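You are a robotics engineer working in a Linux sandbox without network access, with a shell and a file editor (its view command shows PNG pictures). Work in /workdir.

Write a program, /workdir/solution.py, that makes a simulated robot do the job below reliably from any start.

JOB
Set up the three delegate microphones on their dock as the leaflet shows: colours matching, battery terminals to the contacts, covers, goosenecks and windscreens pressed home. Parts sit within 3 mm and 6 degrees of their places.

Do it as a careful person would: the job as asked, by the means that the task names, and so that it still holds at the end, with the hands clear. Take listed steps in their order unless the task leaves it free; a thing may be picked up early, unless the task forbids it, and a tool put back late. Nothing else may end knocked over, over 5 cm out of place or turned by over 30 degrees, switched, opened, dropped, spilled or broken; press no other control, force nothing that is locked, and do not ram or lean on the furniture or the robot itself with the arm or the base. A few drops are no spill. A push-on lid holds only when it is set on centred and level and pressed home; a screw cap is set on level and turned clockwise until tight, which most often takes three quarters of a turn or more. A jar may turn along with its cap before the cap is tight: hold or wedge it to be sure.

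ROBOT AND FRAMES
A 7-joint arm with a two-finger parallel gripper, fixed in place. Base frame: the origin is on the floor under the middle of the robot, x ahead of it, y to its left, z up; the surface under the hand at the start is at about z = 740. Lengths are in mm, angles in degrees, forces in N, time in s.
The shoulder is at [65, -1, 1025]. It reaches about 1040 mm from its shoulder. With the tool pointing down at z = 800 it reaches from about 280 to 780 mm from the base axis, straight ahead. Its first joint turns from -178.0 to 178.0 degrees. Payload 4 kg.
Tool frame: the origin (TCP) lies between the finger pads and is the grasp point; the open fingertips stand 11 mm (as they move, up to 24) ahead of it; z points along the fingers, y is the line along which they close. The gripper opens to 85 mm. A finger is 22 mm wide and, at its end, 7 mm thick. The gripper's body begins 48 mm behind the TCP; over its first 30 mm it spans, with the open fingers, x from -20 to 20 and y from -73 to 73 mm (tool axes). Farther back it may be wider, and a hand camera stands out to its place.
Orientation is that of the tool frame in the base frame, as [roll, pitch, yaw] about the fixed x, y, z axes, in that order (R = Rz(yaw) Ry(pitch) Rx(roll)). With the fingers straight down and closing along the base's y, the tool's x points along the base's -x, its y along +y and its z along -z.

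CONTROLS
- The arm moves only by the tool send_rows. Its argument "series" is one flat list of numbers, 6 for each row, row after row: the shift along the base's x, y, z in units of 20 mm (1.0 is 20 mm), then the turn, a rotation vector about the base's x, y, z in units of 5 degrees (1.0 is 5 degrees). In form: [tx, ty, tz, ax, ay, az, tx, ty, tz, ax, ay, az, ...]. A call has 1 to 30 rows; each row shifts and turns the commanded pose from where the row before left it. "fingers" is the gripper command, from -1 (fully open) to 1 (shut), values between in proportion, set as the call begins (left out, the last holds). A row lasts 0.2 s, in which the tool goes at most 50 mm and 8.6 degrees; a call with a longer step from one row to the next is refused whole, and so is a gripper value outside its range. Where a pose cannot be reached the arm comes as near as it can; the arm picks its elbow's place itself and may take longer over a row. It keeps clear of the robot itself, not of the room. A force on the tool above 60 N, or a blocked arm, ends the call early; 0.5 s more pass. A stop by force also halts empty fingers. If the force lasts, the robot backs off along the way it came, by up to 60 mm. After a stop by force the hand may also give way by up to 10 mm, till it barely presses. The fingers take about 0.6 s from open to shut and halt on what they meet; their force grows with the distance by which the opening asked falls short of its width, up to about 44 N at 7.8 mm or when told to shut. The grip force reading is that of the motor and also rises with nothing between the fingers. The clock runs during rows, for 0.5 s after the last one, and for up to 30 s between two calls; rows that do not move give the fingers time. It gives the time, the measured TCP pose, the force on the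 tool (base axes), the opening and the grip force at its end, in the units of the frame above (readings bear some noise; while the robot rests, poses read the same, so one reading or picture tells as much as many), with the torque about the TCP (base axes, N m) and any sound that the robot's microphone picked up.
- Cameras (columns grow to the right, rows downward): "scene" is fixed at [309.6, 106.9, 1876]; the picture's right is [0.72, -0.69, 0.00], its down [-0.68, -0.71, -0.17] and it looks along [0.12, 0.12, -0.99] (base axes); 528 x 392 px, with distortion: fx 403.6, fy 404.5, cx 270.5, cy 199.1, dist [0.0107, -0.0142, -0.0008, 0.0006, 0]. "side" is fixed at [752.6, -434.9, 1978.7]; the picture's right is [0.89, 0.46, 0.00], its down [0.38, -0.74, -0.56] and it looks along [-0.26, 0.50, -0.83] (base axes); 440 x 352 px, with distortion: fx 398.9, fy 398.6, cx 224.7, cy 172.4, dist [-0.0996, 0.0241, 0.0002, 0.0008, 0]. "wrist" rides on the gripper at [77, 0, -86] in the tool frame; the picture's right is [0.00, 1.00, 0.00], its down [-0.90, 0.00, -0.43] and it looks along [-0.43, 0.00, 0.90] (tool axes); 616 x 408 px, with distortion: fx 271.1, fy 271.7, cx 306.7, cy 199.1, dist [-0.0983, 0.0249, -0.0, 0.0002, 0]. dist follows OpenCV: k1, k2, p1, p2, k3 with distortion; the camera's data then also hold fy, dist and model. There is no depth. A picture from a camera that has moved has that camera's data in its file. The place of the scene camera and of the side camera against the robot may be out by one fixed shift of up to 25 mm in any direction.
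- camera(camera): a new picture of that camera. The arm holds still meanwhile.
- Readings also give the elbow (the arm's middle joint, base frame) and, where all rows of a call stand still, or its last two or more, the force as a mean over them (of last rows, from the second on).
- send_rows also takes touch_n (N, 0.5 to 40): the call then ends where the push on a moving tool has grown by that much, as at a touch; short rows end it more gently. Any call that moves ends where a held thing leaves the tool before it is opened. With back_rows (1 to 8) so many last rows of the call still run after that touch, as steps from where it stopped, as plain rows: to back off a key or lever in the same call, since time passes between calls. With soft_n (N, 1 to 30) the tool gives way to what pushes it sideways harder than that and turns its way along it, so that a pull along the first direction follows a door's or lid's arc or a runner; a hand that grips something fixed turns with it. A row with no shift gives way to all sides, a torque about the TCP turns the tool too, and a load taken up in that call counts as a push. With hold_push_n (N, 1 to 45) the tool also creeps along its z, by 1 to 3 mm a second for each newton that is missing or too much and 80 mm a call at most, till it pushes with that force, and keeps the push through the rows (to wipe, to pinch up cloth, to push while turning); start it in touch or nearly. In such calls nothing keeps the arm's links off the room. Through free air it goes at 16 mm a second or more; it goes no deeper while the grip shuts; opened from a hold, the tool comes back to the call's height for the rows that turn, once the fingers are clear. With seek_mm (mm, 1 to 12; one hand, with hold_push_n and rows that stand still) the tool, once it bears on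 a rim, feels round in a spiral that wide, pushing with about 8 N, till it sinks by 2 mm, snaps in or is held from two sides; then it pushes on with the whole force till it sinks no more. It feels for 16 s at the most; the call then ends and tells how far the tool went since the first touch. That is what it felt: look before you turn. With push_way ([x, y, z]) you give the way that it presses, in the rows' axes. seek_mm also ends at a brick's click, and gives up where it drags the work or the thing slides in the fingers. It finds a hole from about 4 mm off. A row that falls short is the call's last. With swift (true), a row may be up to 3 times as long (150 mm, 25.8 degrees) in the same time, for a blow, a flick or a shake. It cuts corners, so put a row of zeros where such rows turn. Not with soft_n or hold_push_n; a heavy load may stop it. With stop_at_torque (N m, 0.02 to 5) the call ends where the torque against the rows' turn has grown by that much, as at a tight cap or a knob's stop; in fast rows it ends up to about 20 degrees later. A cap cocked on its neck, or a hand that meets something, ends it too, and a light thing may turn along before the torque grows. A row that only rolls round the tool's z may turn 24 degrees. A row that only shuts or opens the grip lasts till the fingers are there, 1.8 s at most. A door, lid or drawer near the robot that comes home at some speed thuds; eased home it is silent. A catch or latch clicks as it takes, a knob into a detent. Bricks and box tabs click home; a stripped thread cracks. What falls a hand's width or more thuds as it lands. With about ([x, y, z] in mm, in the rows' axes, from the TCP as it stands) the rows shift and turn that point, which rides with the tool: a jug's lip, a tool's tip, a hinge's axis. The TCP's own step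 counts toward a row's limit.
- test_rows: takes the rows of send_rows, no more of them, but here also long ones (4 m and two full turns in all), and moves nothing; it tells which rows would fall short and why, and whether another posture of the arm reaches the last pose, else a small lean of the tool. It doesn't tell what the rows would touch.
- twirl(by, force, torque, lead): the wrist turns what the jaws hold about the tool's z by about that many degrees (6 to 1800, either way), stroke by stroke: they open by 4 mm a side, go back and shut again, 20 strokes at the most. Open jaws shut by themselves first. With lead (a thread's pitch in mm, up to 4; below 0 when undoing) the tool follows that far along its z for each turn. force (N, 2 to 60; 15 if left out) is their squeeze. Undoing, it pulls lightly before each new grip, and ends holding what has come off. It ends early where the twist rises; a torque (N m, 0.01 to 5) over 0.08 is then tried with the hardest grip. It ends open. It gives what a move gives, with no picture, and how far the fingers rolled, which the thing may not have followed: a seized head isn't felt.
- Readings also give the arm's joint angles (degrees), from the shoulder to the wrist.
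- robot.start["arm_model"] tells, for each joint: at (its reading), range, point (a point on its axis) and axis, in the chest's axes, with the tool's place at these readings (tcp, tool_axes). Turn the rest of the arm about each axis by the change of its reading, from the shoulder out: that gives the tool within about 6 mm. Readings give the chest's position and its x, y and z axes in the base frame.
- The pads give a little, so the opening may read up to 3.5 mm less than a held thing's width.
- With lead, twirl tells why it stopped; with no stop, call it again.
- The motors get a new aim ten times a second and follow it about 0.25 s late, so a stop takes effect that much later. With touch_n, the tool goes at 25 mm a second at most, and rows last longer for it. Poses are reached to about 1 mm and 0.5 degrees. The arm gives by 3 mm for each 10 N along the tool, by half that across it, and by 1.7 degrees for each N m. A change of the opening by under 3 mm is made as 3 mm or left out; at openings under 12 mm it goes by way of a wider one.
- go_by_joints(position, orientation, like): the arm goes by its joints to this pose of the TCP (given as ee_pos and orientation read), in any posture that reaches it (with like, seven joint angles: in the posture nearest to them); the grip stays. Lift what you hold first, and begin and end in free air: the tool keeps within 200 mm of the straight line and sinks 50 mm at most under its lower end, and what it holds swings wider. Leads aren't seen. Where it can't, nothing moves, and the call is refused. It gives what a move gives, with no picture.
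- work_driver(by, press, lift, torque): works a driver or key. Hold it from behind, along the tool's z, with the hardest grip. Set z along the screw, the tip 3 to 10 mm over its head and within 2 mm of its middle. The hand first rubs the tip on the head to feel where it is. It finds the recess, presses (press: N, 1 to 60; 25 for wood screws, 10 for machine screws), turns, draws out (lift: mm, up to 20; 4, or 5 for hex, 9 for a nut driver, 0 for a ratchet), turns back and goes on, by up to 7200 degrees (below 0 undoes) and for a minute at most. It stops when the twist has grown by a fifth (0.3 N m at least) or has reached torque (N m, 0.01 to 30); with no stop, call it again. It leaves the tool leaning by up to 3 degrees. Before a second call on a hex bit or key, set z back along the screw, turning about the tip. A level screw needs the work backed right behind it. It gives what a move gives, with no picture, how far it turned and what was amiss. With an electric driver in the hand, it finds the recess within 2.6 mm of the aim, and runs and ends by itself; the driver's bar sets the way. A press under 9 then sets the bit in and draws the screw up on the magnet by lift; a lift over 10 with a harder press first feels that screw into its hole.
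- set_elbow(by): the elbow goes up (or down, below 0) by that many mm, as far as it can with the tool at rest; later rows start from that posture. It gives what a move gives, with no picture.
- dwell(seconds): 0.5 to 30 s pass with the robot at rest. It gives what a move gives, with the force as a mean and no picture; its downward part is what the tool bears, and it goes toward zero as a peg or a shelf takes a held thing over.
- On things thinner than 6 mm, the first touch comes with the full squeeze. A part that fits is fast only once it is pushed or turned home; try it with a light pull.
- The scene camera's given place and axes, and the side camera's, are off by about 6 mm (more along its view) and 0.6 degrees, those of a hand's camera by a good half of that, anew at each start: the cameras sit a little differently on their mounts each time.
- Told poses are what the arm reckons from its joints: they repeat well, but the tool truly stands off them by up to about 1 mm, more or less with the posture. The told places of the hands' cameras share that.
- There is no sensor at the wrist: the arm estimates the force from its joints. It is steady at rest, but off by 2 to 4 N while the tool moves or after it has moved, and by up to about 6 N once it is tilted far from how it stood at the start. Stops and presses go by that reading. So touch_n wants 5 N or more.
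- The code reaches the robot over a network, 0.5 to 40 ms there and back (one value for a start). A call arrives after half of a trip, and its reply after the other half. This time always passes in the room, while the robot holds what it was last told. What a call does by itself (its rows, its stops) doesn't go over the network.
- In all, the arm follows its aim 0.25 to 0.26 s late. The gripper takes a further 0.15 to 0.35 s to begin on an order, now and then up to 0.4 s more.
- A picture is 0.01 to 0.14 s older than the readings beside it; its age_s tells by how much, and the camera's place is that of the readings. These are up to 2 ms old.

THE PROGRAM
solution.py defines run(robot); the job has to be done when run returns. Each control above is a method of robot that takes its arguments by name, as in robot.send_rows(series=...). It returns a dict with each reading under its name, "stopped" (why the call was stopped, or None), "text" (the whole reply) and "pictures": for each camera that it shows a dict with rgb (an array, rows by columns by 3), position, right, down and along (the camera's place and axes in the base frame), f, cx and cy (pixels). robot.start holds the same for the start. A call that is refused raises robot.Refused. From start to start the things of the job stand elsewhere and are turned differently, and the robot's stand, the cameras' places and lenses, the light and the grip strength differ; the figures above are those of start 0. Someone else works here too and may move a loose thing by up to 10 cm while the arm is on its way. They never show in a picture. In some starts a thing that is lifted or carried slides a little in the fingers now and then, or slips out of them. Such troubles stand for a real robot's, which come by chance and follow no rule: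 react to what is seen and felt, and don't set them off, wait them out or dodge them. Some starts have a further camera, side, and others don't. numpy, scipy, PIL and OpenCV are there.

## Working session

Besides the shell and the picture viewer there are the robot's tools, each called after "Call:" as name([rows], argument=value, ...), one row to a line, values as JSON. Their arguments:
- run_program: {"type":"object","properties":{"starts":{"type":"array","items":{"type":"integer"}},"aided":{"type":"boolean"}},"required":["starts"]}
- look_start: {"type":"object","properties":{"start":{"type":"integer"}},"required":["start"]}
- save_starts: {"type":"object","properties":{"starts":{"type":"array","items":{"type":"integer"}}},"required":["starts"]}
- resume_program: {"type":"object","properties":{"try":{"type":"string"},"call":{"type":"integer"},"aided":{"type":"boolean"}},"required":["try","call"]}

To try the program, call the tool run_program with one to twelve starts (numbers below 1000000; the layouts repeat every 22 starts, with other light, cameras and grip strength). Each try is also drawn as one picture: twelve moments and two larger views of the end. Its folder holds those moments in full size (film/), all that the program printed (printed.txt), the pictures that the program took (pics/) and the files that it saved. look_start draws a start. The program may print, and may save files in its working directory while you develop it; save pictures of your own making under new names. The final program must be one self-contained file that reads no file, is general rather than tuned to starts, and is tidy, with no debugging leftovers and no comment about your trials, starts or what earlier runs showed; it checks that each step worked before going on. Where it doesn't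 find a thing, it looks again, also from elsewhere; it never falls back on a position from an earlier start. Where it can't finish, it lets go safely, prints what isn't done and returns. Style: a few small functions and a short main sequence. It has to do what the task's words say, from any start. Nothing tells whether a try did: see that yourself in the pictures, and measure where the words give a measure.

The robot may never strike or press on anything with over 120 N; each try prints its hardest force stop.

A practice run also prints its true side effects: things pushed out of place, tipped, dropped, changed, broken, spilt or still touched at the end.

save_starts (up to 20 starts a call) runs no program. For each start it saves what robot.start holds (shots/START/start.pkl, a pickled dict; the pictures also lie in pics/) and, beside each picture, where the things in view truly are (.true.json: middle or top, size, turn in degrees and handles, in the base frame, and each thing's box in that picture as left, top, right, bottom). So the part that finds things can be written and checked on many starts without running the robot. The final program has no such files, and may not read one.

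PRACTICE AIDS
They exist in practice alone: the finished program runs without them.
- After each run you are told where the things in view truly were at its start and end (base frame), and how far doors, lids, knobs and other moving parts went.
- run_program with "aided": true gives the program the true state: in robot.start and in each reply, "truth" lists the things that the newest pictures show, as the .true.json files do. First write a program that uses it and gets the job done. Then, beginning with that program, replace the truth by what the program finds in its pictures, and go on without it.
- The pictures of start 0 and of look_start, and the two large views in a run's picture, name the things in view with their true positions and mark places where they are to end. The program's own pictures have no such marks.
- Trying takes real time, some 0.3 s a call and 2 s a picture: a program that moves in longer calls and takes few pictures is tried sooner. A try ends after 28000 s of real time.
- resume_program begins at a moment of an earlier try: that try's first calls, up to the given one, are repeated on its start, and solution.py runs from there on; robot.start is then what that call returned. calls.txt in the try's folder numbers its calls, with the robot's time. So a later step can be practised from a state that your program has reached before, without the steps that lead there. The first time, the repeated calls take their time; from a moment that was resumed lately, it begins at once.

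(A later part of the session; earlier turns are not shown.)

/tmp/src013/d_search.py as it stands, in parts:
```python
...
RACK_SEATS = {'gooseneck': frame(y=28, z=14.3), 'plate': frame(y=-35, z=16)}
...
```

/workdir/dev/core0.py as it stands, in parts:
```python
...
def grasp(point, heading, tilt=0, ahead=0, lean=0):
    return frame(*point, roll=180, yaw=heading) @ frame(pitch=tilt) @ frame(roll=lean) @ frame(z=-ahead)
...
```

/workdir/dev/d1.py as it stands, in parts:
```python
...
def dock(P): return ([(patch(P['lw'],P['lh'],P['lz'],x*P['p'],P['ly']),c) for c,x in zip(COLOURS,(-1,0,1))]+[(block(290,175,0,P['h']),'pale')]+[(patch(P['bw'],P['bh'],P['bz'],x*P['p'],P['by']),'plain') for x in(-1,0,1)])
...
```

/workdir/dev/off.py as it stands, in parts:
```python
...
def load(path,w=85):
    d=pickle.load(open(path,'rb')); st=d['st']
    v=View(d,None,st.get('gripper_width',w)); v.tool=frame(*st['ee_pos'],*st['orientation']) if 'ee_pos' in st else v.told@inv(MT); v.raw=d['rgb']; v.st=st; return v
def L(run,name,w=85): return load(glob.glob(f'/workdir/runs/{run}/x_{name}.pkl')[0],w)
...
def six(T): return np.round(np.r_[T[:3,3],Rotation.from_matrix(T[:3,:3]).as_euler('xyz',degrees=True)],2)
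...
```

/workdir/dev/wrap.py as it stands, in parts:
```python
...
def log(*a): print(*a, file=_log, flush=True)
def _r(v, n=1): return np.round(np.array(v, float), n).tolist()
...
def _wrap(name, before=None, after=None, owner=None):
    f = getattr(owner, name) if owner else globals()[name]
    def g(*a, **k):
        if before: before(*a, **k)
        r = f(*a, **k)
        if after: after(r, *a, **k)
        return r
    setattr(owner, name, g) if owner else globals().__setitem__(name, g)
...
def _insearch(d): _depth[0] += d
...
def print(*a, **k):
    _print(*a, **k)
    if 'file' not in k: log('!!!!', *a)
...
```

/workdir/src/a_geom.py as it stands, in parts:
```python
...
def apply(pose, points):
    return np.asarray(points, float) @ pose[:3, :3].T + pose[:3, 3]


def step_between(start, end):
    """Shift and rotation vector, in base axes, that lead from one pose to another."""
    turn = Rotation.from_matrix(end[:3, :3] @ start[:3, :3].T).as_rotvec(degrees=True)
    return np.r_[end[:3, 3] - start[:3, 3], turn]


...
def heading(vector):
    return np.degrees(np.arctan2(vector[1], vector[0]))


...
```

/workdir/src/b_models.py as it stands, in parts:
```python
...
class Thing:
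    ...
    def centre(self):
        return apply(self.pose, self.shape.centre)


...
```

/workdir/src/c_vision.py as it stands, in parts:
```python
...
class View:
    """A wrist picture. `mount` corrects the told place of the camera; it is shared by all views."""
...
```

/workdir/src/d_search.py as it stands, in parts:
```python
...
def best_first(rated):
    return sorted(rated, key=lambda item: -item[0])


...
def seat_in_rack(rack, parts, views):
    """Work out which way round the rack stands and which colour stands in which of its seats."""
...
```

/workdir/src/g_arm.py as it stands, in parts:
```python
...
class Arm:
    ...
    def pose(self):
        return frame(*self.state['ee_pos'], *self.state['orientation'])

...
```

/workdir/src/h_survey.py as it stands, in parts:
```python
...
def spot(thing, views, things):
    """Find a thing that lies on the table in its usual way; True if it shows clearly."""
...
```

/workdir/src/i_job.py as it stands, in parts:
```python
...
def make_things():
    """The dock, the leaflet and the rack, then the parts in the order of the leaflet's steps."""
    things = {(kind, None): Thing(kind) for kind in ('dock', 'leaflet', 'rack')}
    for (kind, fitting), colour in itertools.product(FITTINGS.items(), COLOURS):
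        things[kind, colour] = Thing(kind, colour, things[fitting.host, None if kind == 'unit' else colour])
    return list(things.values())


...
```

```bash
cd /workdir && cat src/g_arm.py src/h_survey.py src/i_job.py
```

```text
# ---------------------------------------------------------------- the arm

class Arm:
    """Moves along poses, grips, listens and looks. `held` is the part in the fingers, at the pose `in_hand`."""

    def __init__(self, robot):
        self.robot, self.state = robot, robot.start
        self.held, self.in_hand, self.snapped = None, None, False

    @property
    def pose(self):
        return frame(*self.state['ee_pos'], *self.state['orientation'])

    @property
    def opening(self):
        return self.state['gripper_width']

    def hold(self, part, in_hand):
        self.held, self.in_hand, part.pose = part, in_hand, self.pose @ in_hand

    def send(self, steps, **options):
        """Run rows of shifts and turns; False if they were stopped."""
        series = np.array(steps) / [20, 20, 20, 5, 5, 5]
        self.state = self.robot.send_rows(series=series.ravel().tolist(), **options)
        self.snapped |= 'snap' in str(self.state.get('heard'))
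        if self.held:
            self.hold(self.held, self.in_hand)
            if self.opening < 1:
                self.held = None
            if not self.held or 'left the tool' in str(self.state['stopped']):
                raise Trouble('it slipped in the fingers')
        return not self.state['stopped']

    def follow(self, poses, stride=36, **options):
        """Move through the poses, in rows of a given length; False if something stopped the move."""
        steps = []
        for start, end in zip([self.pose] + poses, poses):
            step = step_between(start, end)
            count = int(max(norm(step[:3]) / stride, norm(step[3:]) / 7.5)) + 1
            steps += [step / count] * count
        return all(self.send(steps[first:first + 30], **options) for first in range(0, len(steps), 30))

    def rise(self, height):
        self.follow([within_reach(raised(self.pose, height))], stride=15)

    def travel(self, goal, things):
        """Go to a pose by a way that keeps the hand and its load clear of the things."""
        balls = hand_balls(self.opening)
        if self.held:
            balls = np.r_[balls, part_balls(self.held, self.in_hand)]
        for _ in range(3):
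            way = route(self.pose, goal, -self.state['joint angles'][6], balls, besides(things, self.held))
            if not self.follow(way) or norm(self.state['force']) > 22:
                raise Trouble('the hand met something on its way')
            if abs(self.state['joint angles'][2]) > 35:
                self.state = self.robot.set_elbow(by=200)
            if norm(step_between(self.pose, goal)) < 3:
                return
        raise Trouble('a place is out of reach')

    def bring(self, pose):
        """Lower the held part to a pose, and again till it is there, for the joints stick a little."""
        tool = pose @ inv(self.in_hand)
        for _ in range(5):
            miss = step_between(self.held.pose, pose)
            if norm(miss[:2]) < 0.35 and abs(miss[2]) < 1.5 and norm(miss[3:]) < 0.7:
                return
            if norm(miss[3:]) < 0.7:
                tool = frame(*miss[:3]) @ self.pose
            self.follow([raised(tool, 6), raised(tool, 6), tool], stride=8)

    def feel_down(self, depth):
        """Go down gently; True if that ended in a touch."""
        return not self.follow([raised(self.pose, -depth)], stride=1.5 if depth < 40 else 4, touch_n=8)

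    def press(self):
        """Push down harder and harder till a snap is heard, then ease off."""
        aim = self.pose[2, 3]
        for _ in range(24):
            if self.snapped or self.state['force'][2] > 49:
                break
            aim -= 1.8
            if not self.send([[0, 0, -0.9, 0, 0, 0]] * 2):
                aim = self.pose[2, 3]
                break
        self.send([[0, 0, max(0, self.pose[2, 3] - aim - 1) / 4, 0, 0, 0]] * 4)
        return self.snapped

    def grip(self, opening):
        self.send([np.zeros(6)], fingers=float(np.clip(1 - 2 * opening / 85, -1, 1)))

    def grip_lightly(self, opening):
        """Close on foam; the fingers stop a little off at times, and then they try again."""
        for _ in range(4):
            self.grip(opening)
            if abs(self.opening - opening) < 0.7:
                return
            self.grip(opening + 8)
        self.grip(opening)

    def release(self, play):
        """Open the fingers a little and draw them back."""
        self.held = None
        self.grip(self.opening + play)
        back = within_reach(self.pose @ frame(z=-25))
        self.follow([back, within_reach(raised(back, 40))], stride=15)

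    def look(self):
        return View(self.robot.camera(camera='wrist')['pictures']['wrist'], self.pose, self.opening)


# ---------------------------------------------------------------- looking about

EYE, SIGHT = np.array([77, 0, -86]), np.array([-0.43, 0, 0.9])
FAIR_LIKENESS = {'leaflet': 0.15, 'windscreen': 0.5}


def sweep(arm, things, azimuths, side):
    """Pictures of the table from high up, with the camera to one side of the hand."""
    if heading(arm.pose[:3, 3] - SHOULDER) > np.mean(azimuths):
        azimuths = azimuths[::-1]
    views = []
    for azimuth in azimuths:
        place = frame(*SHOULDER[:2], yaw=azimuth) @ frame(460, 0, 1130, roll=180, yaw=90 * side)
        arm.travel(place @ frame(pitch=15), things)
        views.append(arm.look())
    return views


def look_at(arm, point, things, distance):
    """Pictures of a point from three sides."""
    views = []
    for twist, tilt in sorted([(110, 0), (0, 20), (-110, 0)], reverse=bool(arm.state['joint angles'][6] > 0)):
        facing = frame(*point, roll=180, yaw=heading(point - SHOULDER) + twist) @ frame(pitch=tilt)
        for away in range(distance, 600, 30):
            tool = within_reach(facing @ frame(*-(EYE + away * SIGHT)))
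            if clearance([tool], hand_balls(85), besides(things)) > 35:
                break
        arm.travel(tool, things)
        views.append(arm.look())
    return views


def spot(thing, views, things):
    """Find a thing that lies on the table in its usual way; True if it shows clearly."""
    rest = resting(thing, *FITTINGS[thing.kind].rests[0]) if thing.host else resting(thing)
    rated = [(found.likeness * (0.6 + 0.4 * found.support), found.pose)
             for found in search(thing, views, besides(things, thing), rest) if found.score]
    for score, pose in best_first(rated)[:1]:
        if score > FAIR_LIKENESS.get(thing.kind, 0.25):
            thing.pose = pose
    return thing.pose is not None


def survey(arm, things):
    """Find everything, with more pictures if need be, and calibrate the camera on the dock."""
    dock, rack = things[0], things[2]
    racked = [thing for thing in things if thing.kind in RACK_SEATS]
    arm.grip(85)
    arm.rise(max(0, 1130 - arm.pose[2, 3]))
    side, views = np.sign(arm.state['joint angles'][6] or 1), []
    for azimuths in (np.linspace(-55, 85, 6), np.linspace(-90, 120, 8), np.linspace(-75, 105, 7)):
        views += sweep(arm, things, azimuths, side)
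        side = -side
        if dock.pose is None and spot(dock, views, things):
            close = look_at(arm, dock.centre + [0, 0, 60], things, 280)
            views += close
            if calibrate(dock, close) < 0.6:
                View.mount, dock.pose = np.eye(4), None
        if dock.pose is not None:
            for thing in things:
                if thing.pose is None and thing not in racked and spot(thing, views, things) and thing is rack:
                    seat_in_rack(rack, racked, views)
        if len(besides(things)) == len(things):
            for thing in things:
                thing.found_at = thing.centre
            return
    raise Trouble('not found: ' + ', '.join(str(thing) for thing in things if thing.pose is None))


def recognise(part, views, things):
    """Refine the pose of a part from close by; False if it isn't there any more."""
    guesses = [part.pose]
    if part.kind == 'windscreen' and abs(part.pose[2, 2]) < 0.5:
        guesses.append(frame(*part.centre, yaw=180) @ frame(*-part.centre) @ part.pose)
    found = best_first(match(part.shape, views, guess, FLAT, around(part, things), 7) for guess in guesses)[0]
    if found.support > 0.55:
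        part.pose = found.pose
    return found.support > 0.55


def convincing(found):
    return found.score > 0.45 and found.support > 0.55


def candidates(part, views, things):
    """All matches of a part that may lie anywhere and anyhow, the best first."""
    others, fitting, seat = around(part, things), FITTINGS[part.kind], seats(part)[0]
    found = [flat._replace(score=1.1 * flat.score) for flat in search(part, views, others, resting(part, *fitting.rests[0]))]
    found += [match(part.shape, views, guess, FREE, others)
              for guess in (part.pose, part.origin, seat, raised(seat, fitting.sink / 2)) if guess is not None]
    for place in sightings(part, views, others):
        found += hunt(part, views, others, place, attitudes(part))
        if max(f.score for f in found) > 0.9:
            break
    if part.kind in ('cover', 'plate') and not any(map(convincing, found)):  # it may lie on its own colour
        for place in apply(part.host.pose, [(0, y, 42) for y in (-55, -20, 15, 50)]):
            found += hunt(part, views, others, place, attitudes(part))
    return best_first(found)


def relocate(arm, part, things):
    """Look for a part where it was last, then wherever it seems to show, then all over the table."""
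    lead, visited, sides = part.centre, [], [1, -1]
    while len(visited) < 7 and (lead is not None or sides):
        if lead is None:
            views = sweep(arm, things, np.linspace(-70, 100, 8), sides.pop())
        else:
            visited.append(lead)
            views = look_at(arm, np.r_[lead[:2], TABLE + 30], things, 250 + int(1.5 * norm(part.shape.half)))
        found = [f for f in candidates(part, views, things) if f.score > 0.25]
        places = [apply(f.pose, part.shape.centre) for f in found]
        if found and convincing(found[0]) and lead is not None and norm((places[0] - lead)[:2]) < 90:
            part.pose, part.lost = found[0].pose, False
            check_neighbours(part, views, things)
            return True
        lead = next((place for place in places if all(norm((place - old)[:2]) > 60 for old in visited)), None)
    return False


def check_neighbours(part, views, things):
    """Find again the loose parts near a part, for they may have been pushed."""
    for other in besides(things, part):
        if other.host and not other.done and norm(other.centre - part.centre) < 130 and not recognise(other, views, things):
            found = candidates(other, views, things)[0]
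            if convincing(found):
                other.pose = found.pose


# ---------------------------------------------------------------- the job

OFFSETS = [(0, 0), (0, 0), (1.2, 0), (-1.2, 0), (0, 1.2), (0, -1.2), (2.4, 0), (-2.4, 0)]


def take(arm, part, things, sure):
    """Plan a move, check the part's place from close by and pick it up; gives the move."""
    for _ in range(4):
        move, expected = plan(part, things), part.pose
        arm.grip(move.grasp.opening)
        arm.travel(approach(move.grasp.tool), things)
        if not recognise(part, [arm.look()], things) and not sure:
            raise Trouble('it is not where it was')
        if norm(step_between(expected, part.pose)) < 8:
            break
    else:
        raise Trouble('it does not show clearly')
    tool, pinch = part.pose @ inv(expected) @ move.grasp.tool, move.grasp.pinch
    part.origin = tool @ move.grasp.in_hand
    part.failed_grasps.append(tool)
    arm.follow([approach(tool)])
    if not arm.follow([tool], stride=5, touch_n=10) and norm(step_between(arm.pose, tool)) > 3:
        raise Trouble('the fingers met something')
    in_hand = squared(inv(arm.pose) @ part.origin, pinch)
    if part.kind == 'windscreen':
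        arm.grip_lightly(pinch.width - 26 + FOAM_GRIP)
    else:
        arm.grip(0)
    if abs(arm.opening - pinch.width) > 4 or arm.opening < 1:
        raise Trouble('the fingers did not close on it')
    part.failed_grasps.pop()
    arm.hold(part, in_hand)
    arm.rise(25)
    return move


def check_grip(arm, view, things):
    """Fit the held part anew, for it may have slid or swung between the pads; False if it does not show there."""
    part, pads, rated = arm.held, arm.pose @ frame(z=14), []
    others = besides(things, part, part.host)
    downs = [[0, 0, -1]]
    if part.kind == 'windscreen':
        downs += [[0, 0, 1], -part.pose[:3, :3] @ part.origin[2, :3]]
    changes = ([(0, np.eye(4))] + [(0.04, frame(*sag * np.array(down))) for down in downs for sag in (3, 6, 9)]
               + [(0.15, pads @ frame(pitch=swing) @ inv(pads)) for swing in (-15, -9, -4, 4, 9, 15)])
    for doubt, change in changes:
        guess = change @ part.pose
        pose, support = fit(part.gripped, [view], guess, (0.9, 0.6, 1, 0.4, 1, 0.4), others, pads, (6, 4, 3, 2, 1.5, 1.5))
        moved = np.abs(step_between(np.eye(4), inv(pads) @ pose @ inv(guess) @ pads))
        doubt += 0.05 * moved[0] + 0.02 * moved[4]
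        rated.append((support + 0.5 * likeness(part.gripped, [view], pose, others) - doubt, support, pose))
    _, support, pose = best_first(rated)[0]
    if support > 0.33:
        arm.hold(part, inv(arm.pose) @ pose)
    return support > 0.33


def sight(arm, things):
    """Fit the held part and its host in one picture, so that the camera's errors cancel."""
    view, host = arm.look(), arm.held.host
    if not check_grip(arm, view, things):
        raise Trouble('it does not show in the fingers')
    spread, axes = (2, 2, 0.7, 0.2, 0.2, 1), None
    if host.kind == 'gooseneck':
        spread, axes = (0.7, 0.7, 0.5, 0.7, 0.7, 0.1), host.pose
    host.pose, _ = fit(host.shape, [view], host.pose, spread, besides(things, host, host.host), axes, (5, 3, 2, 1.5, 1.5))


def slip_on(arm, part, things):
    """Lower a windscreen over its microphone. It is held so lightly that only a picture tells if it was pushed back."""
    for _ in range(2):
        expected = part.pose[2, 3] - 9.5
        with suppress(Trouble):
            arm.feel_down(9.5)
        if not check_grip(arm, arm.look(), things):
            raise Trouble('it was pushed out of the fingers')
        if part.pose[2, 3] > expected + 3:
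            return


def insert(arm, part, move, things):
    """Carry the part to its seat and lower it in, trying a little to each side if it lands on the rim."""
    fitting, local = FITTINGS[part.kind], inv(part.host.pose) @ move.target
    arm.travel(raised(move.target, fitting.sink + 20) @ inv(arm.in_hand), things)
    sight(arm, things)
    for _ in range(2 if part.kind == 'windscreen' else 6):
        arm.follow([raised(part.host.pose @ local, fitting.sink + 6) @ inv(arm.in_hand)], stride=8)
        sight(arm, things)
        seat = part.host.pose @ local
        arm.bring(raised(seat @ frame(*OFFSETS[part.insertions % len(OFFSETS)]), fitting.sink + 3))
        part.insertions += 1
        if part.kind == 'windscreen':
            slip_on(arm, part, things)
        else:
            arm.feel_down(part.pose[2, 3] - seat[2, 3] + 3)
        if part.pose[2, 3] - seat[2, 3] < fitting.entered:
            if not fitting.snaps or part.kind == 'windscreen' or arm.press():
                arm.release(5 if part.kind == 'battery' else 11)
                part.pose = seat
                return
        arm.rise(seat[2, 3] + fitting.sink + 5 - part.pose[2, 3])
    raise Trouble('it does not go in')


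def put_down(arm, pose, things):
    part = arm.held
    arm.travel(raised(pose, 22) @ inv(arm.in_hand), things)
    arm.feel_down(21 if part.kind == 'windscreen' else 24)
    arm.release(11)
    part.pose = pose


def free_hand(arm, things):
    """Put back what the fingers may still hold, and draw the hand clear."""
    if arm.held and arm.held.kind == 'windscreen' and not check_grip(arm, arm.look(), things):
        arm.held = None
    if arm.held:
        arm.rise(20)
        put_down(arm, arm.held.origin, things)
    else:
        arm.release(11)
    arm.grip(85)


def press_from_above(arm, part, things):
    """Press on the top of a seated part with the shut fingers; gives how far it then stands over its seat."""
    top = apply(part.pose, [0, 0, 2 * part.shape.half[2]])
    arm.grip(0)
    tools = [frame(*top, roll=180, yaw=heading(top - SHOULDER) + twist) @ frame(z=-finger_reach(0))
             for twist in range(-150, 151, 15)]
    tool = min(tools, key=lambda tool: strain(tool) + norm(step_between(arm.pose, tool)[3:]) / 200
               - clearance([tool], hand_balls(0), besides(things, part, part.host, part.host.host)) / 5)
    arm.travel(raised(tool, 30), things)
    arm.feel_down(34)
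    if FITTINGS[part.kind].snaps and arm.pose[2, 3] > tool[2, 3] - 3:
        arm.press()
    height = arm.pose[2, 3] - tool[2, 3]
    arm.rise(45)
    return height


def is_home(arm, part, things):
    """Make sure of a part that has entered its seat: by its snap, by its height or, for a unit, by a picture."""
    if part.kind == 'unit':
        found = match(part.shape, [arm.look()], part.pose, (1.5,) * 6, around(part, things), 1)
        return found.support > 0.65 and norm(step_between(part.pose, found.pose)) < 3
    return arm.snapped or abs(press_from_above(arm, part, things)) < 2.5 or arm.snapped


def install(arm, part, things):
    """Get a part home; after any trouble, find it again and go on from where it lies."""
    tried_seat = False
    for _ in range(14):
        try:
            sure, arm.snapped = part.lost, False
            if part.lost:
                free_hand(arm, things)
                if not relocate(arm, part, things):
                    break
            seat = None if tried_seat else seat_under(part)
            tried_seat = seat is not None
            if tried_seat:
                part.pose = seat
            elif (move := take(arm, part, things, sure)).host:
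                insert(arm, part, move, things)
            else:
                put_down(arm, move.target, things)
                continue
            if not is_home(arm, part, things):
                raise Trouble('it is not home')
            part.done = True
            return
        except Trouble as trouble:
            print(f'{part}: {trouble}')
            part.lost = True
    raise Trouble(f'{part} could not be found or fitted')


def make_things():
    """The dock, the leaflet and the rack, then the parts in the order of the leaflet's steps."""
    things = {(kind, None): Thing(kind) for kind in ('dock', 'leaflet', 'rack')}
    for (kind, fitting), colour in itertools.product(FITTINGS.items(), COLOURS):
        things[kind, colour] = Thing(kind, colour, things[fitting.host, None if kind == 'unit' else colour])
    return list(things.values())


def run(robot):
    arm, things = Arm(robot), make_things()
    parts = [thing for thing in things if thing.host]
    try:
        survey(arm, things)
        for part in parts:
            install(arm, part, things)
    except (Trouble, robot.Refused) as trouble:
        print(f'Stopped: {trouble}')
        with suppress(Trouble, robot.Refused):
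            free_hand(arm, things)
    arm.rise(max(0, 1050 - arm.pose[2, 3]))
    missing = [str(part) for part in parts if not part.done]
    print('Not done: ' + ', '.join(missing) if missing else 'All three microphones are set up.')
```

```bash
cd /workdir && cat dev/wrap.py dev/lg.py dev/sv.py dev/off.py dev/state.py dev/t7.py; cat dev/t3.py; ls runs; df -h . | tail -1
```

```text
# ======== development logging
import pickle, time, traceback
_log = open('log.txt', 'w'); _n = [0, 0]; _arm = []; _things = []
np.set_printoptions(suppress=True, linewidth=250, precision=2)
def six(T): return np.round(np.r_[T[:3, 3], Rotation.from_matrix(T[:3, :3]).as_euler('xyz', degrees=True)], 1).tolist()
def log(*a): print(*a, file=_log, flush=True)
def _r(v, n=1): return np.round(np.array(v, float), n).tolist()
class Spy:
    def __init__(s, robot): s.robot = robot; s.start = robot.start; s.Refused = robot.Refused
    def __getattr__(s, name):
        def call(**kw):
            st = getattr(s.robot, name)(**kw); _n[0] += 1
            if name == 'camera':
                d = dict(st['pictures'][kw['camera']]); a = _arm[0]; d['st'] = {k: v for k, v in a.state.items() if k not in ('pictures', 'truth')}
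                d['mount'] = View.mount; d['things'] = [(t.kind, t.colour, t.pose, t.done) for t in _things]; d['held'] = a.held and (a.held.kind, a.held.colour); d['truth'] = st.get('truth')
                d['rgb'] = cv2.imencode('.png', d['rgb'])[1]
                _n[1] += 1; pickle.dump(d, open(f'v{_n[1]:03d}.pkl', 'wb')); log(f'  #{_n[0]} LOOK v{_n[1]}')
            else:
                rows = np.reshape(kw.pop('series', []), (-1, 6))
                log(f'  #{_n[0]} {name[:4]} n{len(rows)} d{_r(rows.sum(0)[:3] * 20)} {kw} t{st["t"]} p{st["ee_pos"]}{st["orientation"]} F{st["force"]} w{st["gripper_width"]}/{st["finger_force"]} q{np.round(st["joint angles"]).astype(int).tolist()}', (st['stopped'] or '')[:90], st.get('heard', ''))
            return st
        return call
def _wrap(name, before=None, after=None, owner=None):
    f = getattr(owner, name) if owner else globals()[name]
    def g(*a, **k):
        if before: before(*a, **k)
        r = f(*a, **k)
        if after: after(r, *a, **k)
        return r
    setattr(owner, name, g) if owner else globals().__setitem__(name, g)
_depth = [0]
_wrap('__init__', after=lambda r, a, robot: _arm.append(a), owner=Arm)
_wrap('make_things', after=lambda r: _things.extend(r))
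def _insearch(d): _depth[0] += d
_wrap('search', lambda *a, **k: _insearch(1), lambda r, th, *a, **k: (_insearch(-1), log('  SEARCH', th, [(round(s, 2), six(p)) for s, p in r[:2]])))
_wrap('fit', after=lambda r, th, views, pose, *a, **k: _depth[0] or log('  FIT', th, 'sup %.2f' % r[1], 'moved', _r(step_between(pose, r[0])), 'to', six(r[0])))
_wrap('agreement', after=lambda r, th, *a: log('  AGREE %.2f' % r[0]))
_wrap('calibrate', after=lambda r, d, v: log('CALIB %.2f' % r, six(View.mount), six(d.pose)))
_wrap('plan', after=lambda m, p, t: log('PLAN', p, 'cost %.1f' % m.cost, 'direct' if m.host else 'STAGE', 'axis', m.grasp.pinch.axis, 'open', m.grasp.opening, 'tool', six(m.grasp.tool), '->', six(m.target @ inv(m.grasp.in_hand))))
_wrap('bring', after=lambda r, a, pose: log('  BROUGHT miss', _r(step_between(a.held.pose, pose), 2)), owner=Arm)
def _felt(r, a, *x, **k):
    if a.held and a.held.host: log('  FELT', a.held, r, 'off seat', _r(a.held.pose[:3, 3] - seats(a.held)[0][:3, 3]))
_wrap('feel_down', after=_felt, owner=Arm)
_wrap('press', after=lambda r, a: log('  PRESSED', r), owner=Arm)
_wrap('install', before=lambda a, p, t: log('=====', p, 'call', _n[0], 'cpu %.0f' % time.process_time()))
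_print = print
def print(*a, **k):
    _print(*a, **k)
    if 'file' not in k: log('!!!!', *a)
_run = run
def run(robot):
    try: _run(Spy(robot))
    except Exception: print(traceback.format_exc()[-1500:])
    pickle.dump([(t.kind, t.colour, t.pose, t.done) for t in _things], open('end.pkl', 'wb'))
# lg.py run 'section regex' [max lines]: compact log of one part
import sys,re,glob
f=glob.glob(f'/workdir/runs/{sys.argv[1]}*/log.txt')[0]; on=False; out=[]
for l in open(f):
    if l.startswith('====='): on=bool(re.search(sys.argv[2],l))
    if not on: continue
    l=re.sub(r' t[\d.]+ p',' p',l.rstrip()); l=re.sub(r' q\[[^\]]*\]','',l) if '-q' not in sys.argv else l
    l=l.replace('send ','').replace(' {}','').replace(', ',',').replace('np.float64','').replace("'fingers': ",'f').replace("'touch_n': ",'T').replace('stopped in row','STOP').replace('the held thing left the tool','LEFT').replace('the force on the tool changed by as much as touch_n','touch')
    l=re.sub(r'(\.\d\d)\d+',r'\1',l); l=re.sub(r'; the comm.*?(thud|snap|$)',r' \1',l); l=re.sub(r'(-?\d+)\.0\b',r'\1',l).replace('-0,','0,').replace('-0]','0]')
    if '-s' in sys.argv and re.match(r'\s+#\d+ (n|set_)',l) and not re.search('STOP|thud|snap|{',l): continue
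    out.append(l.strip()[:170])
a,b=[int(x) for x in (next((x for x in sys.argv[3:] if ':' in x),'0:999')).split(':')]
print('\n'.join(out[a:b]))
# sv.py run crop scale cols n[:kind[:colour]] ... : logged views, optionally with overlay
exec(open('dev/off.py').read())
run,crop,sc,cols=sys.argv[1],int(sys.argv[2]),float(sys.argv[3]),int(sys.argv[4]); ims=[]
for a in sys.argv[5:]:
    a=a.split(':'); v=V(run,int(a[0])); items=[]
    for spec in a[1:]:
        k,c=(spec.split('.')+[None])[:2]; items+=[(t,t.pose) for t in v.things if t.kind.startswith(k) and (not c or t.colour[0]==c) and t.pose is not None]
    im=draw(v,items,[t for t,_ in items],sc)
    if crop:
        c=v.project(items[0][0].centre) if items else np.array([307,230]); c=np.clip(c*sc,crop/2,np.array(im.shape[1::-1])-crop/2).astype(int); im=im[c[1]-crop//2:c[1]+crop//2,c[0]-crop//2:c[0]+crop//2].copy()
    cv2.putText(im,a[0],(4,14),0,.5,(255,255,255),3); cv2.putText(im,a[0],(4,14),0,.5,(0,0,0),1); ims.append(im)
sheet(ims,cols)
# offline helpers: load the program's parts and saved pictures
import glob,pickle,sys,time
exec(''.join(open(f).read() for f in sorted(glob.glob('/workdir/src/*.py'))))
MT=np.eye(4); MT[:3,:3]=np.array([[0,1,0],[-.9023,0,-.4311],[-.4311,0,.9023]]).T; MT[:3,3]=[76.9,0,-86.7]
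def load(path,w=85):
    d=pickle.load(open(path,'rb')); st=d['st']
    v=View(d,None,st.get('gripper_width',w)); v.tool=frame(*st['ee_pos'],*st['orientation']) if 'ee_pos' in st else v.told@inv(MT); v.raw=d['rgb']; v.st=st; return v
def L(run,name,w=85): return load(glob.glob(f'/workdir/runs/{run}/x_{name}.pkl')[0],w)
def draw(v,items,others=(),sc=3,crop=None,hand=False,text=''):
    im=cv2.resize(v.raw[...,::-1],None,fx=sc,fy=sc,interpolation=cv2.INTER_CUBIC)
    allp=[]
    for th,pose in items:
        line=outline(th.shape,v,inv(v.camera)@pose,[o for o in others if o is not th])
        for p,pa in zip(line.pixels,line.paints):
            q=np.round((p+.5)*sc-.5).astype(int); cv2.circle(im,(int(q[0]),int(q[1])),1 if sc>2 else 0,(0,255,255) if pa<8 else (255,255,0),-1)
        allp.append(line.pixels)
    if hand:
        g=np.mgrid[0:v.size[1]:1,0:v.size[0]:1][::-1].reshape(2,-1).T
        flat=cv2.undistortPoints(((g-v.middle)/v.focal).reshape(-1,1,2),np.eye(3),v.lens)[:,0]
        P=apply(v.camera,np.c_[flat,np.ones(len(flat))]*400)
        m=v.hidden(P,[]).reshape(v.size[1],v.size[0]).astype('u1')
        cs,_=cv2.findContours(cv2.resize(m,None,fx=sc,fy=sc,interpolation=0),cv2.RETR_LIST,cv2.CHAIN_APPROX_NONE); cv2.drawContours(im,cs,-1,(0,0,255),1)
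    if crop:
        p=np.concatenate(allp); c=((p.min(0)+p.max(0))/2 if len(p) else v.middle)*sc; c=np.clip(c,crop/2,np.array(im.shape[1::-1])-crop/2).astype(int)
        im=im[c[1]-crop//2:c[1]+crop//2,c[0]-crop//2:c[0]+crop//2].copy()
    cv2.putText(im,text,(4,14),0,.5,(255,255,255),3); cv2.putText(im,text,(4,14),0,.5,(0,0,0),1)
    return im
def sheet(ims,cols,out='a'):
    h=max(i.shape[0] for i in ims); w=max(i.shape[1] for i in ims)
    ims=[cv2.copyMakeBorder(i,0,h-i.shape[0],0,w-i.shape[1],0) for i in ims]
    while len(ims)%cols: ims.append(np.zeros_like(ims[0]))
    cv2.imwrite(f'/workdir/v/{out}.png',np.vstack([np.hstack(ims[i:i+cols]) for i in range(0,len(ims),cols)]))
def six(T): return np.round(np.r_[T[:3,3],Rotation.from_matrix(T[:3,:3]).as_euler('xyz',degrees=True)],2)
np.set_printoptions(suppress=True,linewidth=200,precision=2)
def ortho(v,T,w,h,s,text=''):
    "rectified picture of the plane z=0 of frame T, w x h mm, s px/mm, with 5 mm ticks"
    g=np.mgrid[0:int(h*s),0:int(w*s)].astype(float); P=np.stack([(g[1]+.5)/s-w/2,h/2-(g[0]+.5)/s,0*g[0]],-1)
    uv=v.project(apply(T,P)).astype('f4'); im=cv2.remap(np.ascontiguousarray(v.raw[...,::-1]),uv,None,cv2.INTER_CUBIC)
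    for k in range(-40,41):
        c=(0,0,255) if k==0 else (0,255,255); l=12 if k%2==0 else 6; x=int((w/2+5*k)*s); y=int((h/2+5*k)*s)
        cv2.line(im,(x,0),(x,l),c); cv2.line(im,(0,y),(l,y),c); cv2.line(im,(x,im.shape[0]),(x,im.shape[0]-l),c); cv2.line(im,(im.shape[1],y),(im.shape[1]-l,y),c)
    cv2.putText(im,text,(14,26),0,.5,(255,255,255),1); return im
_T={}
def V(run,n):
    "a logged view, with the things as they were believed to be"
    d=pickle.load(open(glob.glob(f'/workdir/runs/{run}*/v{n:03d}.pkl')[0],'rb')); d['rgb']=cv2.imdecode(d['rgb'],1); st=d['st']
    View.mount=d['mount']; v=View(d,frame(*st['ee_pos'],*st['orientation']),st['gripper_width']); v.raw=d['rgb']; v.st=st; v.d=d
    if not _T: _T.update({(t.kind,t.colour):t for t in make_things()})
    for k,c,p,done in d['things']: _T[k,c].pose=p; _T[k,c].done=done
    v.T=_T; v.things=list(_T.values()); return v
# state.py run view : code that restores the belief at a logged view
import sys,glob,pickle,numpy as np
run,n=sys.argv[1],int(sys.argv[2]); f=glob.glob(f'/workdir/runs/{run}*/')[0]
d=pickle.load(open(f+f'v{n:03d}.pkl','rb'))
first=next(x for x in (pickle.load(open(p,'rb')) for p in sorted(glob.glob(f+'v*.pkl'))) if all(t[2] is not None for t in x['things']))
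r=lambda p: None if p is None else np.round(p,5).tolist()
print('\n\ndef restore(robot):\n    arm, things = Arm(robot), make_things()')
print('    View.mount = np.array(%r)'%r(d['mount']))
print('    for t, (pose, done, at) in zip(things, %r):'%[(r(t[2]),t[3],r(u[2][:3,3])) for t,u in zip(d['things'],first['things'])])
print('        t.pose, t.done, t.found_at = pose and np.array(pose), done, np.array(at)')
print('    return arm, things, {(t.kind, t.colour): t for t in things}')
exec(open('dev/off.py').read())
def world(s):
    things=make_things(); T={(t.kind,t.colour):t for t in things}
    for k,c,p in pickle.load(open(f'dev/inv{s}.pkl','rb')): T[k,c].pose=p; T[k,c].found_at=T[k,c].centre
    return T
if __name__=='__main__':
  for s in [int(a) for a in sys.argv[1:]] or range(22):
    T=world(s); things=list(T.values()); line=f'{s}:'; t0=time.time(); at=frame(520,0,1130,roll=180); worst=0
    def go(goal,balls,th):
        global at,worst
        w=route(at,goal,posture(at)[5],balls,th); at=goal; worst=max(worst,max(min(strain(p),99) for p in w))
    for k in FITTINGS:
        line+=' '+k[:2]
        for c in COLOURS:
            part=T[k,c]
            for i in range(3):
                try:
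                    m=plan(part,things); tool=m.target@inv(m.grasp.in_hand); hb=hand_balls(m.grasp.opening)
                    go(approach(m.grasp.tool),hb,things); at=raised(m.grasp.tool,25)
                    go(raised(tool,FITTINGS[k].sink+20),np.r_[hb,part_balls(part,m.grasp.in_hand)],besides(things,part)); at=approach(tool)
                except Trouble as e: line+=f' <{e}>'; part.pose=seats(part)[0]; break
                part.pose=m.target
                if m.cost>5 or not m.host: line+=' %.0f'%m.cost+'[%.0f/%.0f]'%(angle(m.grasp.tool[:3,2],[0,0,-1]),angle(tool[:3,2],[0,0,-1]))+('' if m.host else 'STAGE')
                if m.host: break
    print(line,'strain %.0f t%.0f'%(worst,time.time()-t0),flush=True)
exec(open('dev/off.py').read())
cal=pickle.load(open('dev/cal.pkl','rb')); inv_={}
NAME={'unit':'delegate unit','battery':'block battery','cover':'battery cover','gooseneck':'gooseneck','windscreen':'foam windscreen','plate':'name plate'}
starts=[int(a) for a in sys.argv[1:]] or range(22)
for s in starts:
    t0=time.time(); run=f'00[78]_start{s}'; vs=[L(run,f's{i}') for i in range(6)]+[L(run,f'c{i}') for i in range(3)]
    tr=pickle.load(open(glob.glob(f'runs/{run}/truth.pkl')[0],'rb'))
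    dock=Thing('dock'); View.mount,dock.pose=cal[s]; known=[dock]; line=f'{s}:'
    def err(th):
        c=[t for t in tr if t['name']==NAME.get(th.kind)]
        if not c: return ''
        t=min(c,key=lambda t:norm(th.centre-t['centre'])); d=norm(th.centre[:2]-t['centre'][:2])
        if th.colour=='blue' and th.kind in('cover','gooseneck','windscreen'): return ''
        yaw=heading(th.pose[:3,2]) if th.kind=='windscreen' else heading(th.pose[:3,0]); m={'cover':180,'gooseneck':1}.get(th.kind,360)
        dy=(yaw-t['yaw']+m/2)%m-m/2
        return '' if d<3 and abs(dy)<5 else '!!%.0f/%.0f'%(d,dy)
    def go(th,rests):
        global line
        r=search(th,vs,known,rests)
        if not r: line+=f' {th.kind[:2]} NONE'; return
        th.pose=r[0][1]; known.append(th); oth=[x[0] for x in r if norm(apply(x[1],th.shape.centre)-th.centre)>20]; flip=[x[0] for x in r if norm(apply(x[1],th.shape.centre)-th.centre)<20 and norm(step_between(x[1],th.pose)[3:])>30]
        line+=f' {th.kind[:2]}%02.0f/%02.0f'%(r[0][0]*100,100*max(oth+[0]))+('/%02.0f'%(100*max(flip+[0])) if th.kind in('windscreen','unit') else '')+err(th)
    up=[frame(z=TABLE)]
    go(Thing('leaflet'),up); rack=Thing('rack'); go(rack,up)
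    parts=[Thing(k,c) for k in RACK_SEATS for c in COLOURS]; sc=seat_in_rack(rack,parts,vs); known+=parts
    line+=' rack '+','.join('%02.0f'%(100*x)+err(p) for x,p in zip(sc,parts))
    for k in('unit','cover','battery','windscreen'):
        for c in COLOURS: go(Thing(k,c),[frame(z=TABLE+13,pitch=90)] if k=='windscreen' else up)
    print(line,'t%.0f'%(time.time()-t0),flush=True)
    pickle.dump([(t.kind,t.colour,t.pose) for t in known],open(f'dev/inv{s}.pkl','wb'))
003_start5
004_start2
005_start2
006_start2
007_start0
007_start1
007_start10
007_start2
007_start3
007_start4
007_start5
007_start6
007_start7
007_start8
007_start9
008_start11
008_start12
008_start13
008_start14
008_start15
008_start16
008_start17
008_start18
008_start19
008_start20
008_start21
009_start2
010_start2
011_start2
012_start2
013_start22
013_start23
013_start25
013_start26
013_start27
013_start28
013_start29
013_start30
013_start31
013_start32
013_start33
013_start34
/dev/vda        252G  3.2G   79G   4% /
```

```bash
cd /workdir && ls runs/013_start25 | head -20; ls runs/013_start25 | wc -l; ls runs/013_start25/film; tail -5 runs/013_start25/log.txt | cut -c1-250; grep -c . runs/013_start25/log.txt; cat dev/h1.py; cat dev/slide.py
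```

```text
calls.txt
end.pkl
film
film.png
log.txt
pics
printed.txt
solution.py
v001.pkl
v002.pkl
v003.pkl
v004.pkl
v005.pkl
v006.pkl
v007.pkl
v008.pkl
v009.pkl
v010.pkl
v011.pkl
v012.pkl
101
00_0s.png
01_42s.png
02_96s.png
03_118s.png
04_147s.png
05_191s.png
06_252s.png
07_314s.png
08_396s.png
09_489s.png
10_607s.png
11_729s.png
  FELT plate (blue) True off seat [-0.0, -0.3, 0.6]
  #431 send n1 d[0.0, 0.0, 0.0] {'fingers': 0.6941176470588235} t727.3 p[422.9, -192.0, 819.4][179.8, 0.3, -80.3] F[1.0, 1.4, -1.7] w12.8/0.1 q[-30, 32, -3, 111, 2, 37, -54]  
  #432 send n6 d[0.1, -0.1, 65.0] {} t729.0 p[423.3, -192.3, 885.2][179.9, 0.3, -80.3] F[0.2, 0.1, 0.3] w12.8/0.0 q[-30, 25, -3, 107, 2, 48, -54]  
  #433 LOOK v93
!!!! Not done: gooseneck (green), windscreen (green)
649
exec(open('dev/off.py').read())
def attitudes(part):
    if FITTINGS[part.kind].spins is ROUND: return [frame(pitch=p) for p in np.arange(0,181,7.5 if part.kind=='gooseneck' else 15)]
    return [frame(roll=r,pitch=p) for p in range(-90,91,30) for r in range(0,360 if abs(p)<90 else 1,30)]
ims=[]
for r,ns,k,c in (('29',(24,25),'battery','red'),('29',(103,104),'plate','green'),('32',(12,13),'unit','red'),('25',(59,60),'gooseneck','green')):
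    vs=[V('013_start'+r,n) for n in ns]; p=vs[0].T[k,c]; oth=around(p,vs[0].things); t0=time.time()
    pl=sightings(p,vs,oth); print(k,np.round(pl))
    for place in pl:
        ms=best_first(hunt(p,vs,oth,place,attitudes(p)))
        print('  ',[(round(m.score,2),round(m.support,2),six(m.pose).round().tolist()) for m in ms[:3]],'t%.0f'%(time.time()-t0))
        if place is pl[0]: ims+=[draw(v,[(p,ms[0].pose)],oth,2,400) for v in vs]
sheet(ims,4)
import pickle,glob,sys,numpy as np
exec(open('src/a_geom.py').read())
NAME={'unit':'delegate unit','battery':'block battery','cover':'battery cover','gooseneck':'gooseneck','windscreen':'foam windscreen','plate':'name plate'}
CEN={'unit':(0,0,18.35),'battery':(0,0,8.8),'cover':(0,0,7.2),'gooseneck':(0,0,82.5),'windscreen':(0,0,18.5),'plate':(0,0,22.1)}
for d0 in sorted(glob.glob(f'runs/{sys.argv[1]}*')):
    seen=None; out=[]
    for f in sorted(glob.glob(d0+'/v*.pkl')):
        d=pickle.load(open(f,'rb'))
        if not d['held']: seen=None; continue
        if seen==d['held']: continue
        seen=d['held']; k,c=seen; p=[t[2] for t in d['things'] if t[:2]==(k,c)][0]; cen=apply(p,CEN[k])
        t=min((t for t in d['truth'] if t['name']==NAME[k]),key=lambda t:norm(cen-t['centre']))
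        e=np.array(t['centre'])-cen
        if norm(e)<30 and (norm(e)>2.2 or t['tilt']>2): out.append(f"{k[:4]}.{c[0]} v{f[-7:-4]} {e.round(1).tolist()} t{t['tilt']}")
    print(d0[5:],'; '.join(out))
```

View /workdir/start0/pics/000_scene.png

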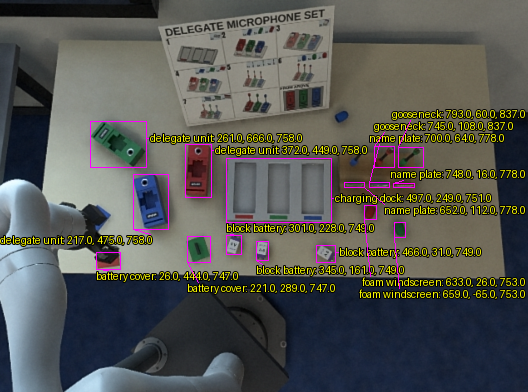

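```bash
cd /workdir && python - <<'EOF'
s=open('dev/wrap.py').read()
a=s.index("def _insearch(d)"); b=s.index("_wrap('calibrate'")
new='''def _m(f): return '%.2f/%.2f %s' % (f.score, f.support, np.round(six(f.pose)).astype(int).tolist())
_wrap('search', after=lambda r, th, *a, **k: th.found_at is None and log('  SEARCH', th, [(round(f.likeness, 2), _m(f)) for f in best_first(r)[:2]]))
_wrap('candidates', after=lambda r, th, *a: log('  CAND', th, [_m(f) for f in r[:3]], 'cpu %.0f' % time.process_time()))
_wrap('relocate', lambda a, p, t: log('RELOCATE', p, six(p.pose)), lambda r, a, p, t: log('  RELOCATED', r, six(p.pose)))
_last = {}
_wrap('match', after=lambda r, *a, **k: _last.update(match=r))
_wrap('recognise', lambda p, *a: _last.update(pose=p.pose), lambda r, p, *a: log('  RECOG', p, r, '%.2f' % _last['match'].support, 'moved', _r(step_between(_last['pose'], p.pose))))
_wrap('best_first', after=lambda r, *a: _last.update(best=r))
_wrap('check_grip', lambda a, *x: _last.update(pose=a.held.pose), lambda r, a, *x: log('  GRIP', a.held, r, 'score %.2f sup %.2f' % _last['best'][0][:2], 'moved', _r(step_between(_last['pose'], a.held.pose))))
_wrap('sight', lambda a, *x: _last.update(host=a.held.host.pose), lambda r, a, *x: log('  HOST moved', _r(step_between(_last['host'], a.held.host.pose))))
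_wrap('press_from_above', after=lambda r, a, p, t: log('  HEIGHT', p, '%.1f' % r))
_wrap('is_home', after=lambda r, a, p, t: log('  HOME', p, r, '%.2f' % _last['match'].support if p.kind == 'unit' else ''))
_wrap('put_down', before=lambda a, pose, t: log('  PUTDOWN', a.held, six(pose)))
'''
s=s[:a]+new+s[b:]
s=s.replace("'axis', m.grasp.pinch.axis,","'axis', m.grasp.pinch.axis, m.grasp.pinch.centre,")
open('dev/wrap.py','w').write(s)
EOF
cat > dev/t3.py <<'EOF'
exec(open('dev/off.py').read())
cal=pickle.load(open('dev/cal.pkl','rb'))
NAME={'unit':'delegate unit','battery':'block battery','cover':'battery cover','gooseneck':'gooseneck','windscreen':'foam windscreen','plate':'name plate'}
starts=[int(a) for a in sys.argv[1:]] or range(22)
_s=search; last=[]
def search(*a):
    r=_s(*a); last[:]=r; return r
for s in starts:
    t0=time.time(); run=f'00[78]_start{s}'; vs=[L(run,f's{i}') for i in range(6)]+[L(run,f'c{i}') for i in range(3)]
    tr=pickle.load(open(glob.glob(f'runs/{run}/truth.pkl')[0],'rb'))
    things=make_things(); dock,rack=things[0],things[2]; View.mount=np.eye(4); line=f'{s}:'
    ok=spot(dock,vs[:6],things); line+=' dock %s %.1f'%(ok,norm(step_between(dock.pose,cal[s][1])) if ok else 0)
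    View.mount,dock.pose=cal[s]
    def err(th):
        c=[t for t in tr if t['name']==NAME.get(th.kind)]
        if not c: return ''
        t=min(c,key=lambda t:norm(th.centre-t['centre'])); d=norm(th.centre[:2]-t['centre'][:2])
        if th.colour=='blue' and th.kind in('cover','gooseneck','windscreen'): return ''
        yaw=heading(th.pose[:3,2]) if th.kind=='windscreen' else heading(th.pose[:3,0]); m={'cover':180,'gooseneck':1}.get(th.kind,360)
        dy=(yaw-t['yaw']+m/2)%m-m/2
        return '' if d<3 and abs(dy)<5 else '!!%.0f/%.0f'%(d,dy)
    racked=[t for t in things if t.kind in RACK_SEATS]
    for th in things[1:]:
        if th in racked: line+=err(th) if th.pose is not None else ''; continue
        if not spot(th,vs,things): line+=f' {th.kind[:2]} NONE'; continue
        if th is rack: seat_in_rack(rack,racked,vs)
        r=best_first((f.likeness*(.6+.4*f.support),f.pose) for f in last if f.score)
        oth=[x[0] for x in r if norm(apply(x[1],th.shape.centre)-th.centre)>20]
        line+=f' {th.kind[:2]}%02.0f/%02.0f'%(r[0][0]*100,100*max(oth+[0]))+err(th)
    print(line,'t%.0f'%(time.time()-t0),flush=True)
EOF
export OMP_NUM_THREADS=1 OPENBLAS_NUM_THREADS=1; (python dev/t3.py 0 1 2 3 4 5 6 7 8 9 10 > /tmp/a.txt 2>&1 &); python dev/t3.py 11 12 13 14 15 16 17 18 19 20 21 > /tmp/b.txt 2>&1; sleep 10; cat /tmp/a.txt /tmp/b.txt
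```

```text
0: dock True 3.5 le24/06 ra47/27 un65/12 un37/06 un51/08 ba43/43 ba43/38 ba38/21 co65/05 co49/00 co54/03 wi82/00!!1/-83 wi68/00 wi75/11 t53
1: dock True 3.9 le35/06 ra54/36 un52/07 un44/03 un40/07 ba40/38 ba38/37 ba37/26 co58/07 co42/07 co44/06!!3/0 wi77/00!!2/65 wi74/00 wi70/13!!4/0 t55
2: dock True 0.4 le35/04 ra56/24 un71/12 un52/18 un54/10 ba55/48 ba48/39!!4/-1 ba39/22 co67/07 co50/07 co69/06 wi86/00!!3/71 wi82/00 wi68/10!!3/-0 t53
3: dock True 5.9 le33/12 ra55/39 un61/09 un44/08 un48/07 ba48/34 ba34/31 ba31/17!!3/-0 co55/09 co45/00 co58/10 wi81/00!!2/75 wi85/00 wi84/11 t54
4: dock True 3.3 le46/17 ra58/29 un58/10 un41/10 un45/07 ba48/45 ba45/42!!4/-0 ba42/23 co57/08 co49/05 co56/17 wi80/00!!2/84 wi74/00 wi85/33!!3/-1 t54
5: dock True 1.4 le37/05 ra67/00 un71/16 un37/05 un60/09 ba54/54 ba54/44 ba44/25 co63/07 co56/08 co69/08 wi90/00!!1/74 wi85/00 wi72/11 t45
6: dock True 4.0 le35/09 ra57/26 un70/04 un60/13 un53/08 ba55/51 ba51/44 ba44/20!!3/0 co69/08 co59/06 co66/10 wi83/00!!2/-9 wi88/00 wi83/06 t48
7: dock True 3.2 le46/10 ra42/18 un54/05 un45/06!!4/0 un37/10!!3/-0 ba54/48 ba48/47 ba47/24 co53/13 co52/06 co51/18 wi72/43!!3/-80 wi63/46 wi68/32 t55
8: dock True 2.1 le35/10 ra64/00 un66/10 un53/07 un47/09 ba48/40 ba40/36 ba36/25 co66/06 co54/05 co65/08 wi75/00!!0/85 wi87/00 wi84/13 t54
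9: dock True 3.8 le50/07 ra58/35 un57/04 un50/03 un47/08!!4/-0 ba45/36 ba36/31 ba31/16 co61/07 co41/01 co60/08!!4/-0!!4/-0 wi57/00!!2/73 wi70/00!!6/-1 wi62/14!!4/-1 t55
11: dock True 1.9 le47/07 ra52/17 un63/06 un58/08 un52/06 ba57/49 ba49/48 ba48/30!!3/1 co68/07 co57/00 co61/11 wi75/00!!1/70 wi85/00 wi88/21 t56
12: dock True 5.4 le32/08 ra56/06 un73/06 un46/03 un55/11 ba44/42 ba42/40!!4/2 ba40/25 co50/09 co53/06 co51/06!!3/-0 wi76/00!!3/-81 wi73/00 wi84/14 t53
13: dock True 6.7 le39/10 ra54/33 un48/12 un41/04 un40/08!!5/-0 ba37/32!!4/-0 ba32/28!!4/-1 ba28/22!!3/1 co49/07 co35/06!!3/-1 co52/12!!4/0!!5/0 wi63/00!!6/93 wi64/04!!5/178 wi56/16!!5/-1!!4/-1!!5/-1 t48
14: dock True 3.3 le45/08 ra60/00 un72/13 un52/04 un52/08 ba60/55 ba55/51 ba51/21 co61/07 co62/06 co66/11 wi87/00!!0/-84 wi89/00 wi89/07 t50
15: dock True 3.0 le51/05 ra68/24 un66/08 un55/18 un60/09 ba52/50 ba50/48 ba48/19 co64/06 co58/07 co63/09 wi84/00!!2/-84 wi81/00 wi86/14 t48
16: dock True 6.8 le44/07 ra69/00 un55/06 un48/07 un41/04 ba48/45 ba45/44!!3/-1 ba44/25 co49/06 co50/06 co61/11 wi75/00!!1/82 wi80/00 wi84/08 t48
17: dock True 3.3 le45/06 ra60/18 un65/13 un46/09 un53/09 ba52/48 ba48/48 ba48/23 co62/01 co52/04 co57/09 wi79/00!!3/-71 wi80/00 wi75/07!!3/0 t49
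18: dock True 1.3 le45/06 ra66/28 un74/10 un52/08 un48/08 ba48/46 ba46/45 ba45/24!!3/1 co69/08 co59/09 co72/09 wi83/00!!3/83 wi85/00 wi84/22 t50
19: dock True 2.3 le39/06 ra64/00 un63/07 un53/15 un47/08 ba52/47 ba47/43 ba43/18 co63/07 co50/05 co62/08 wi80/00!!1/78 wi87/00 wi80/12 t47
20: dock True 6.3 le40/05 ra53/22 un60/09 un35/21 un39/08 ba42/40!!3/-1 ba40/40 ba40/28 co60/08 co61/00 co47/07 wi81/00!!3/-70 wi65/00 wi78/13 t52
21: dock True 4.7 le54/08 ra52/00 un67/08 un58/07 un51/10 ba55/55 ba55/53 ba53/29 co70/04 co57/08 co64/10 wi89/00!!0/-76 wi83/00 wi86/16 t49
```

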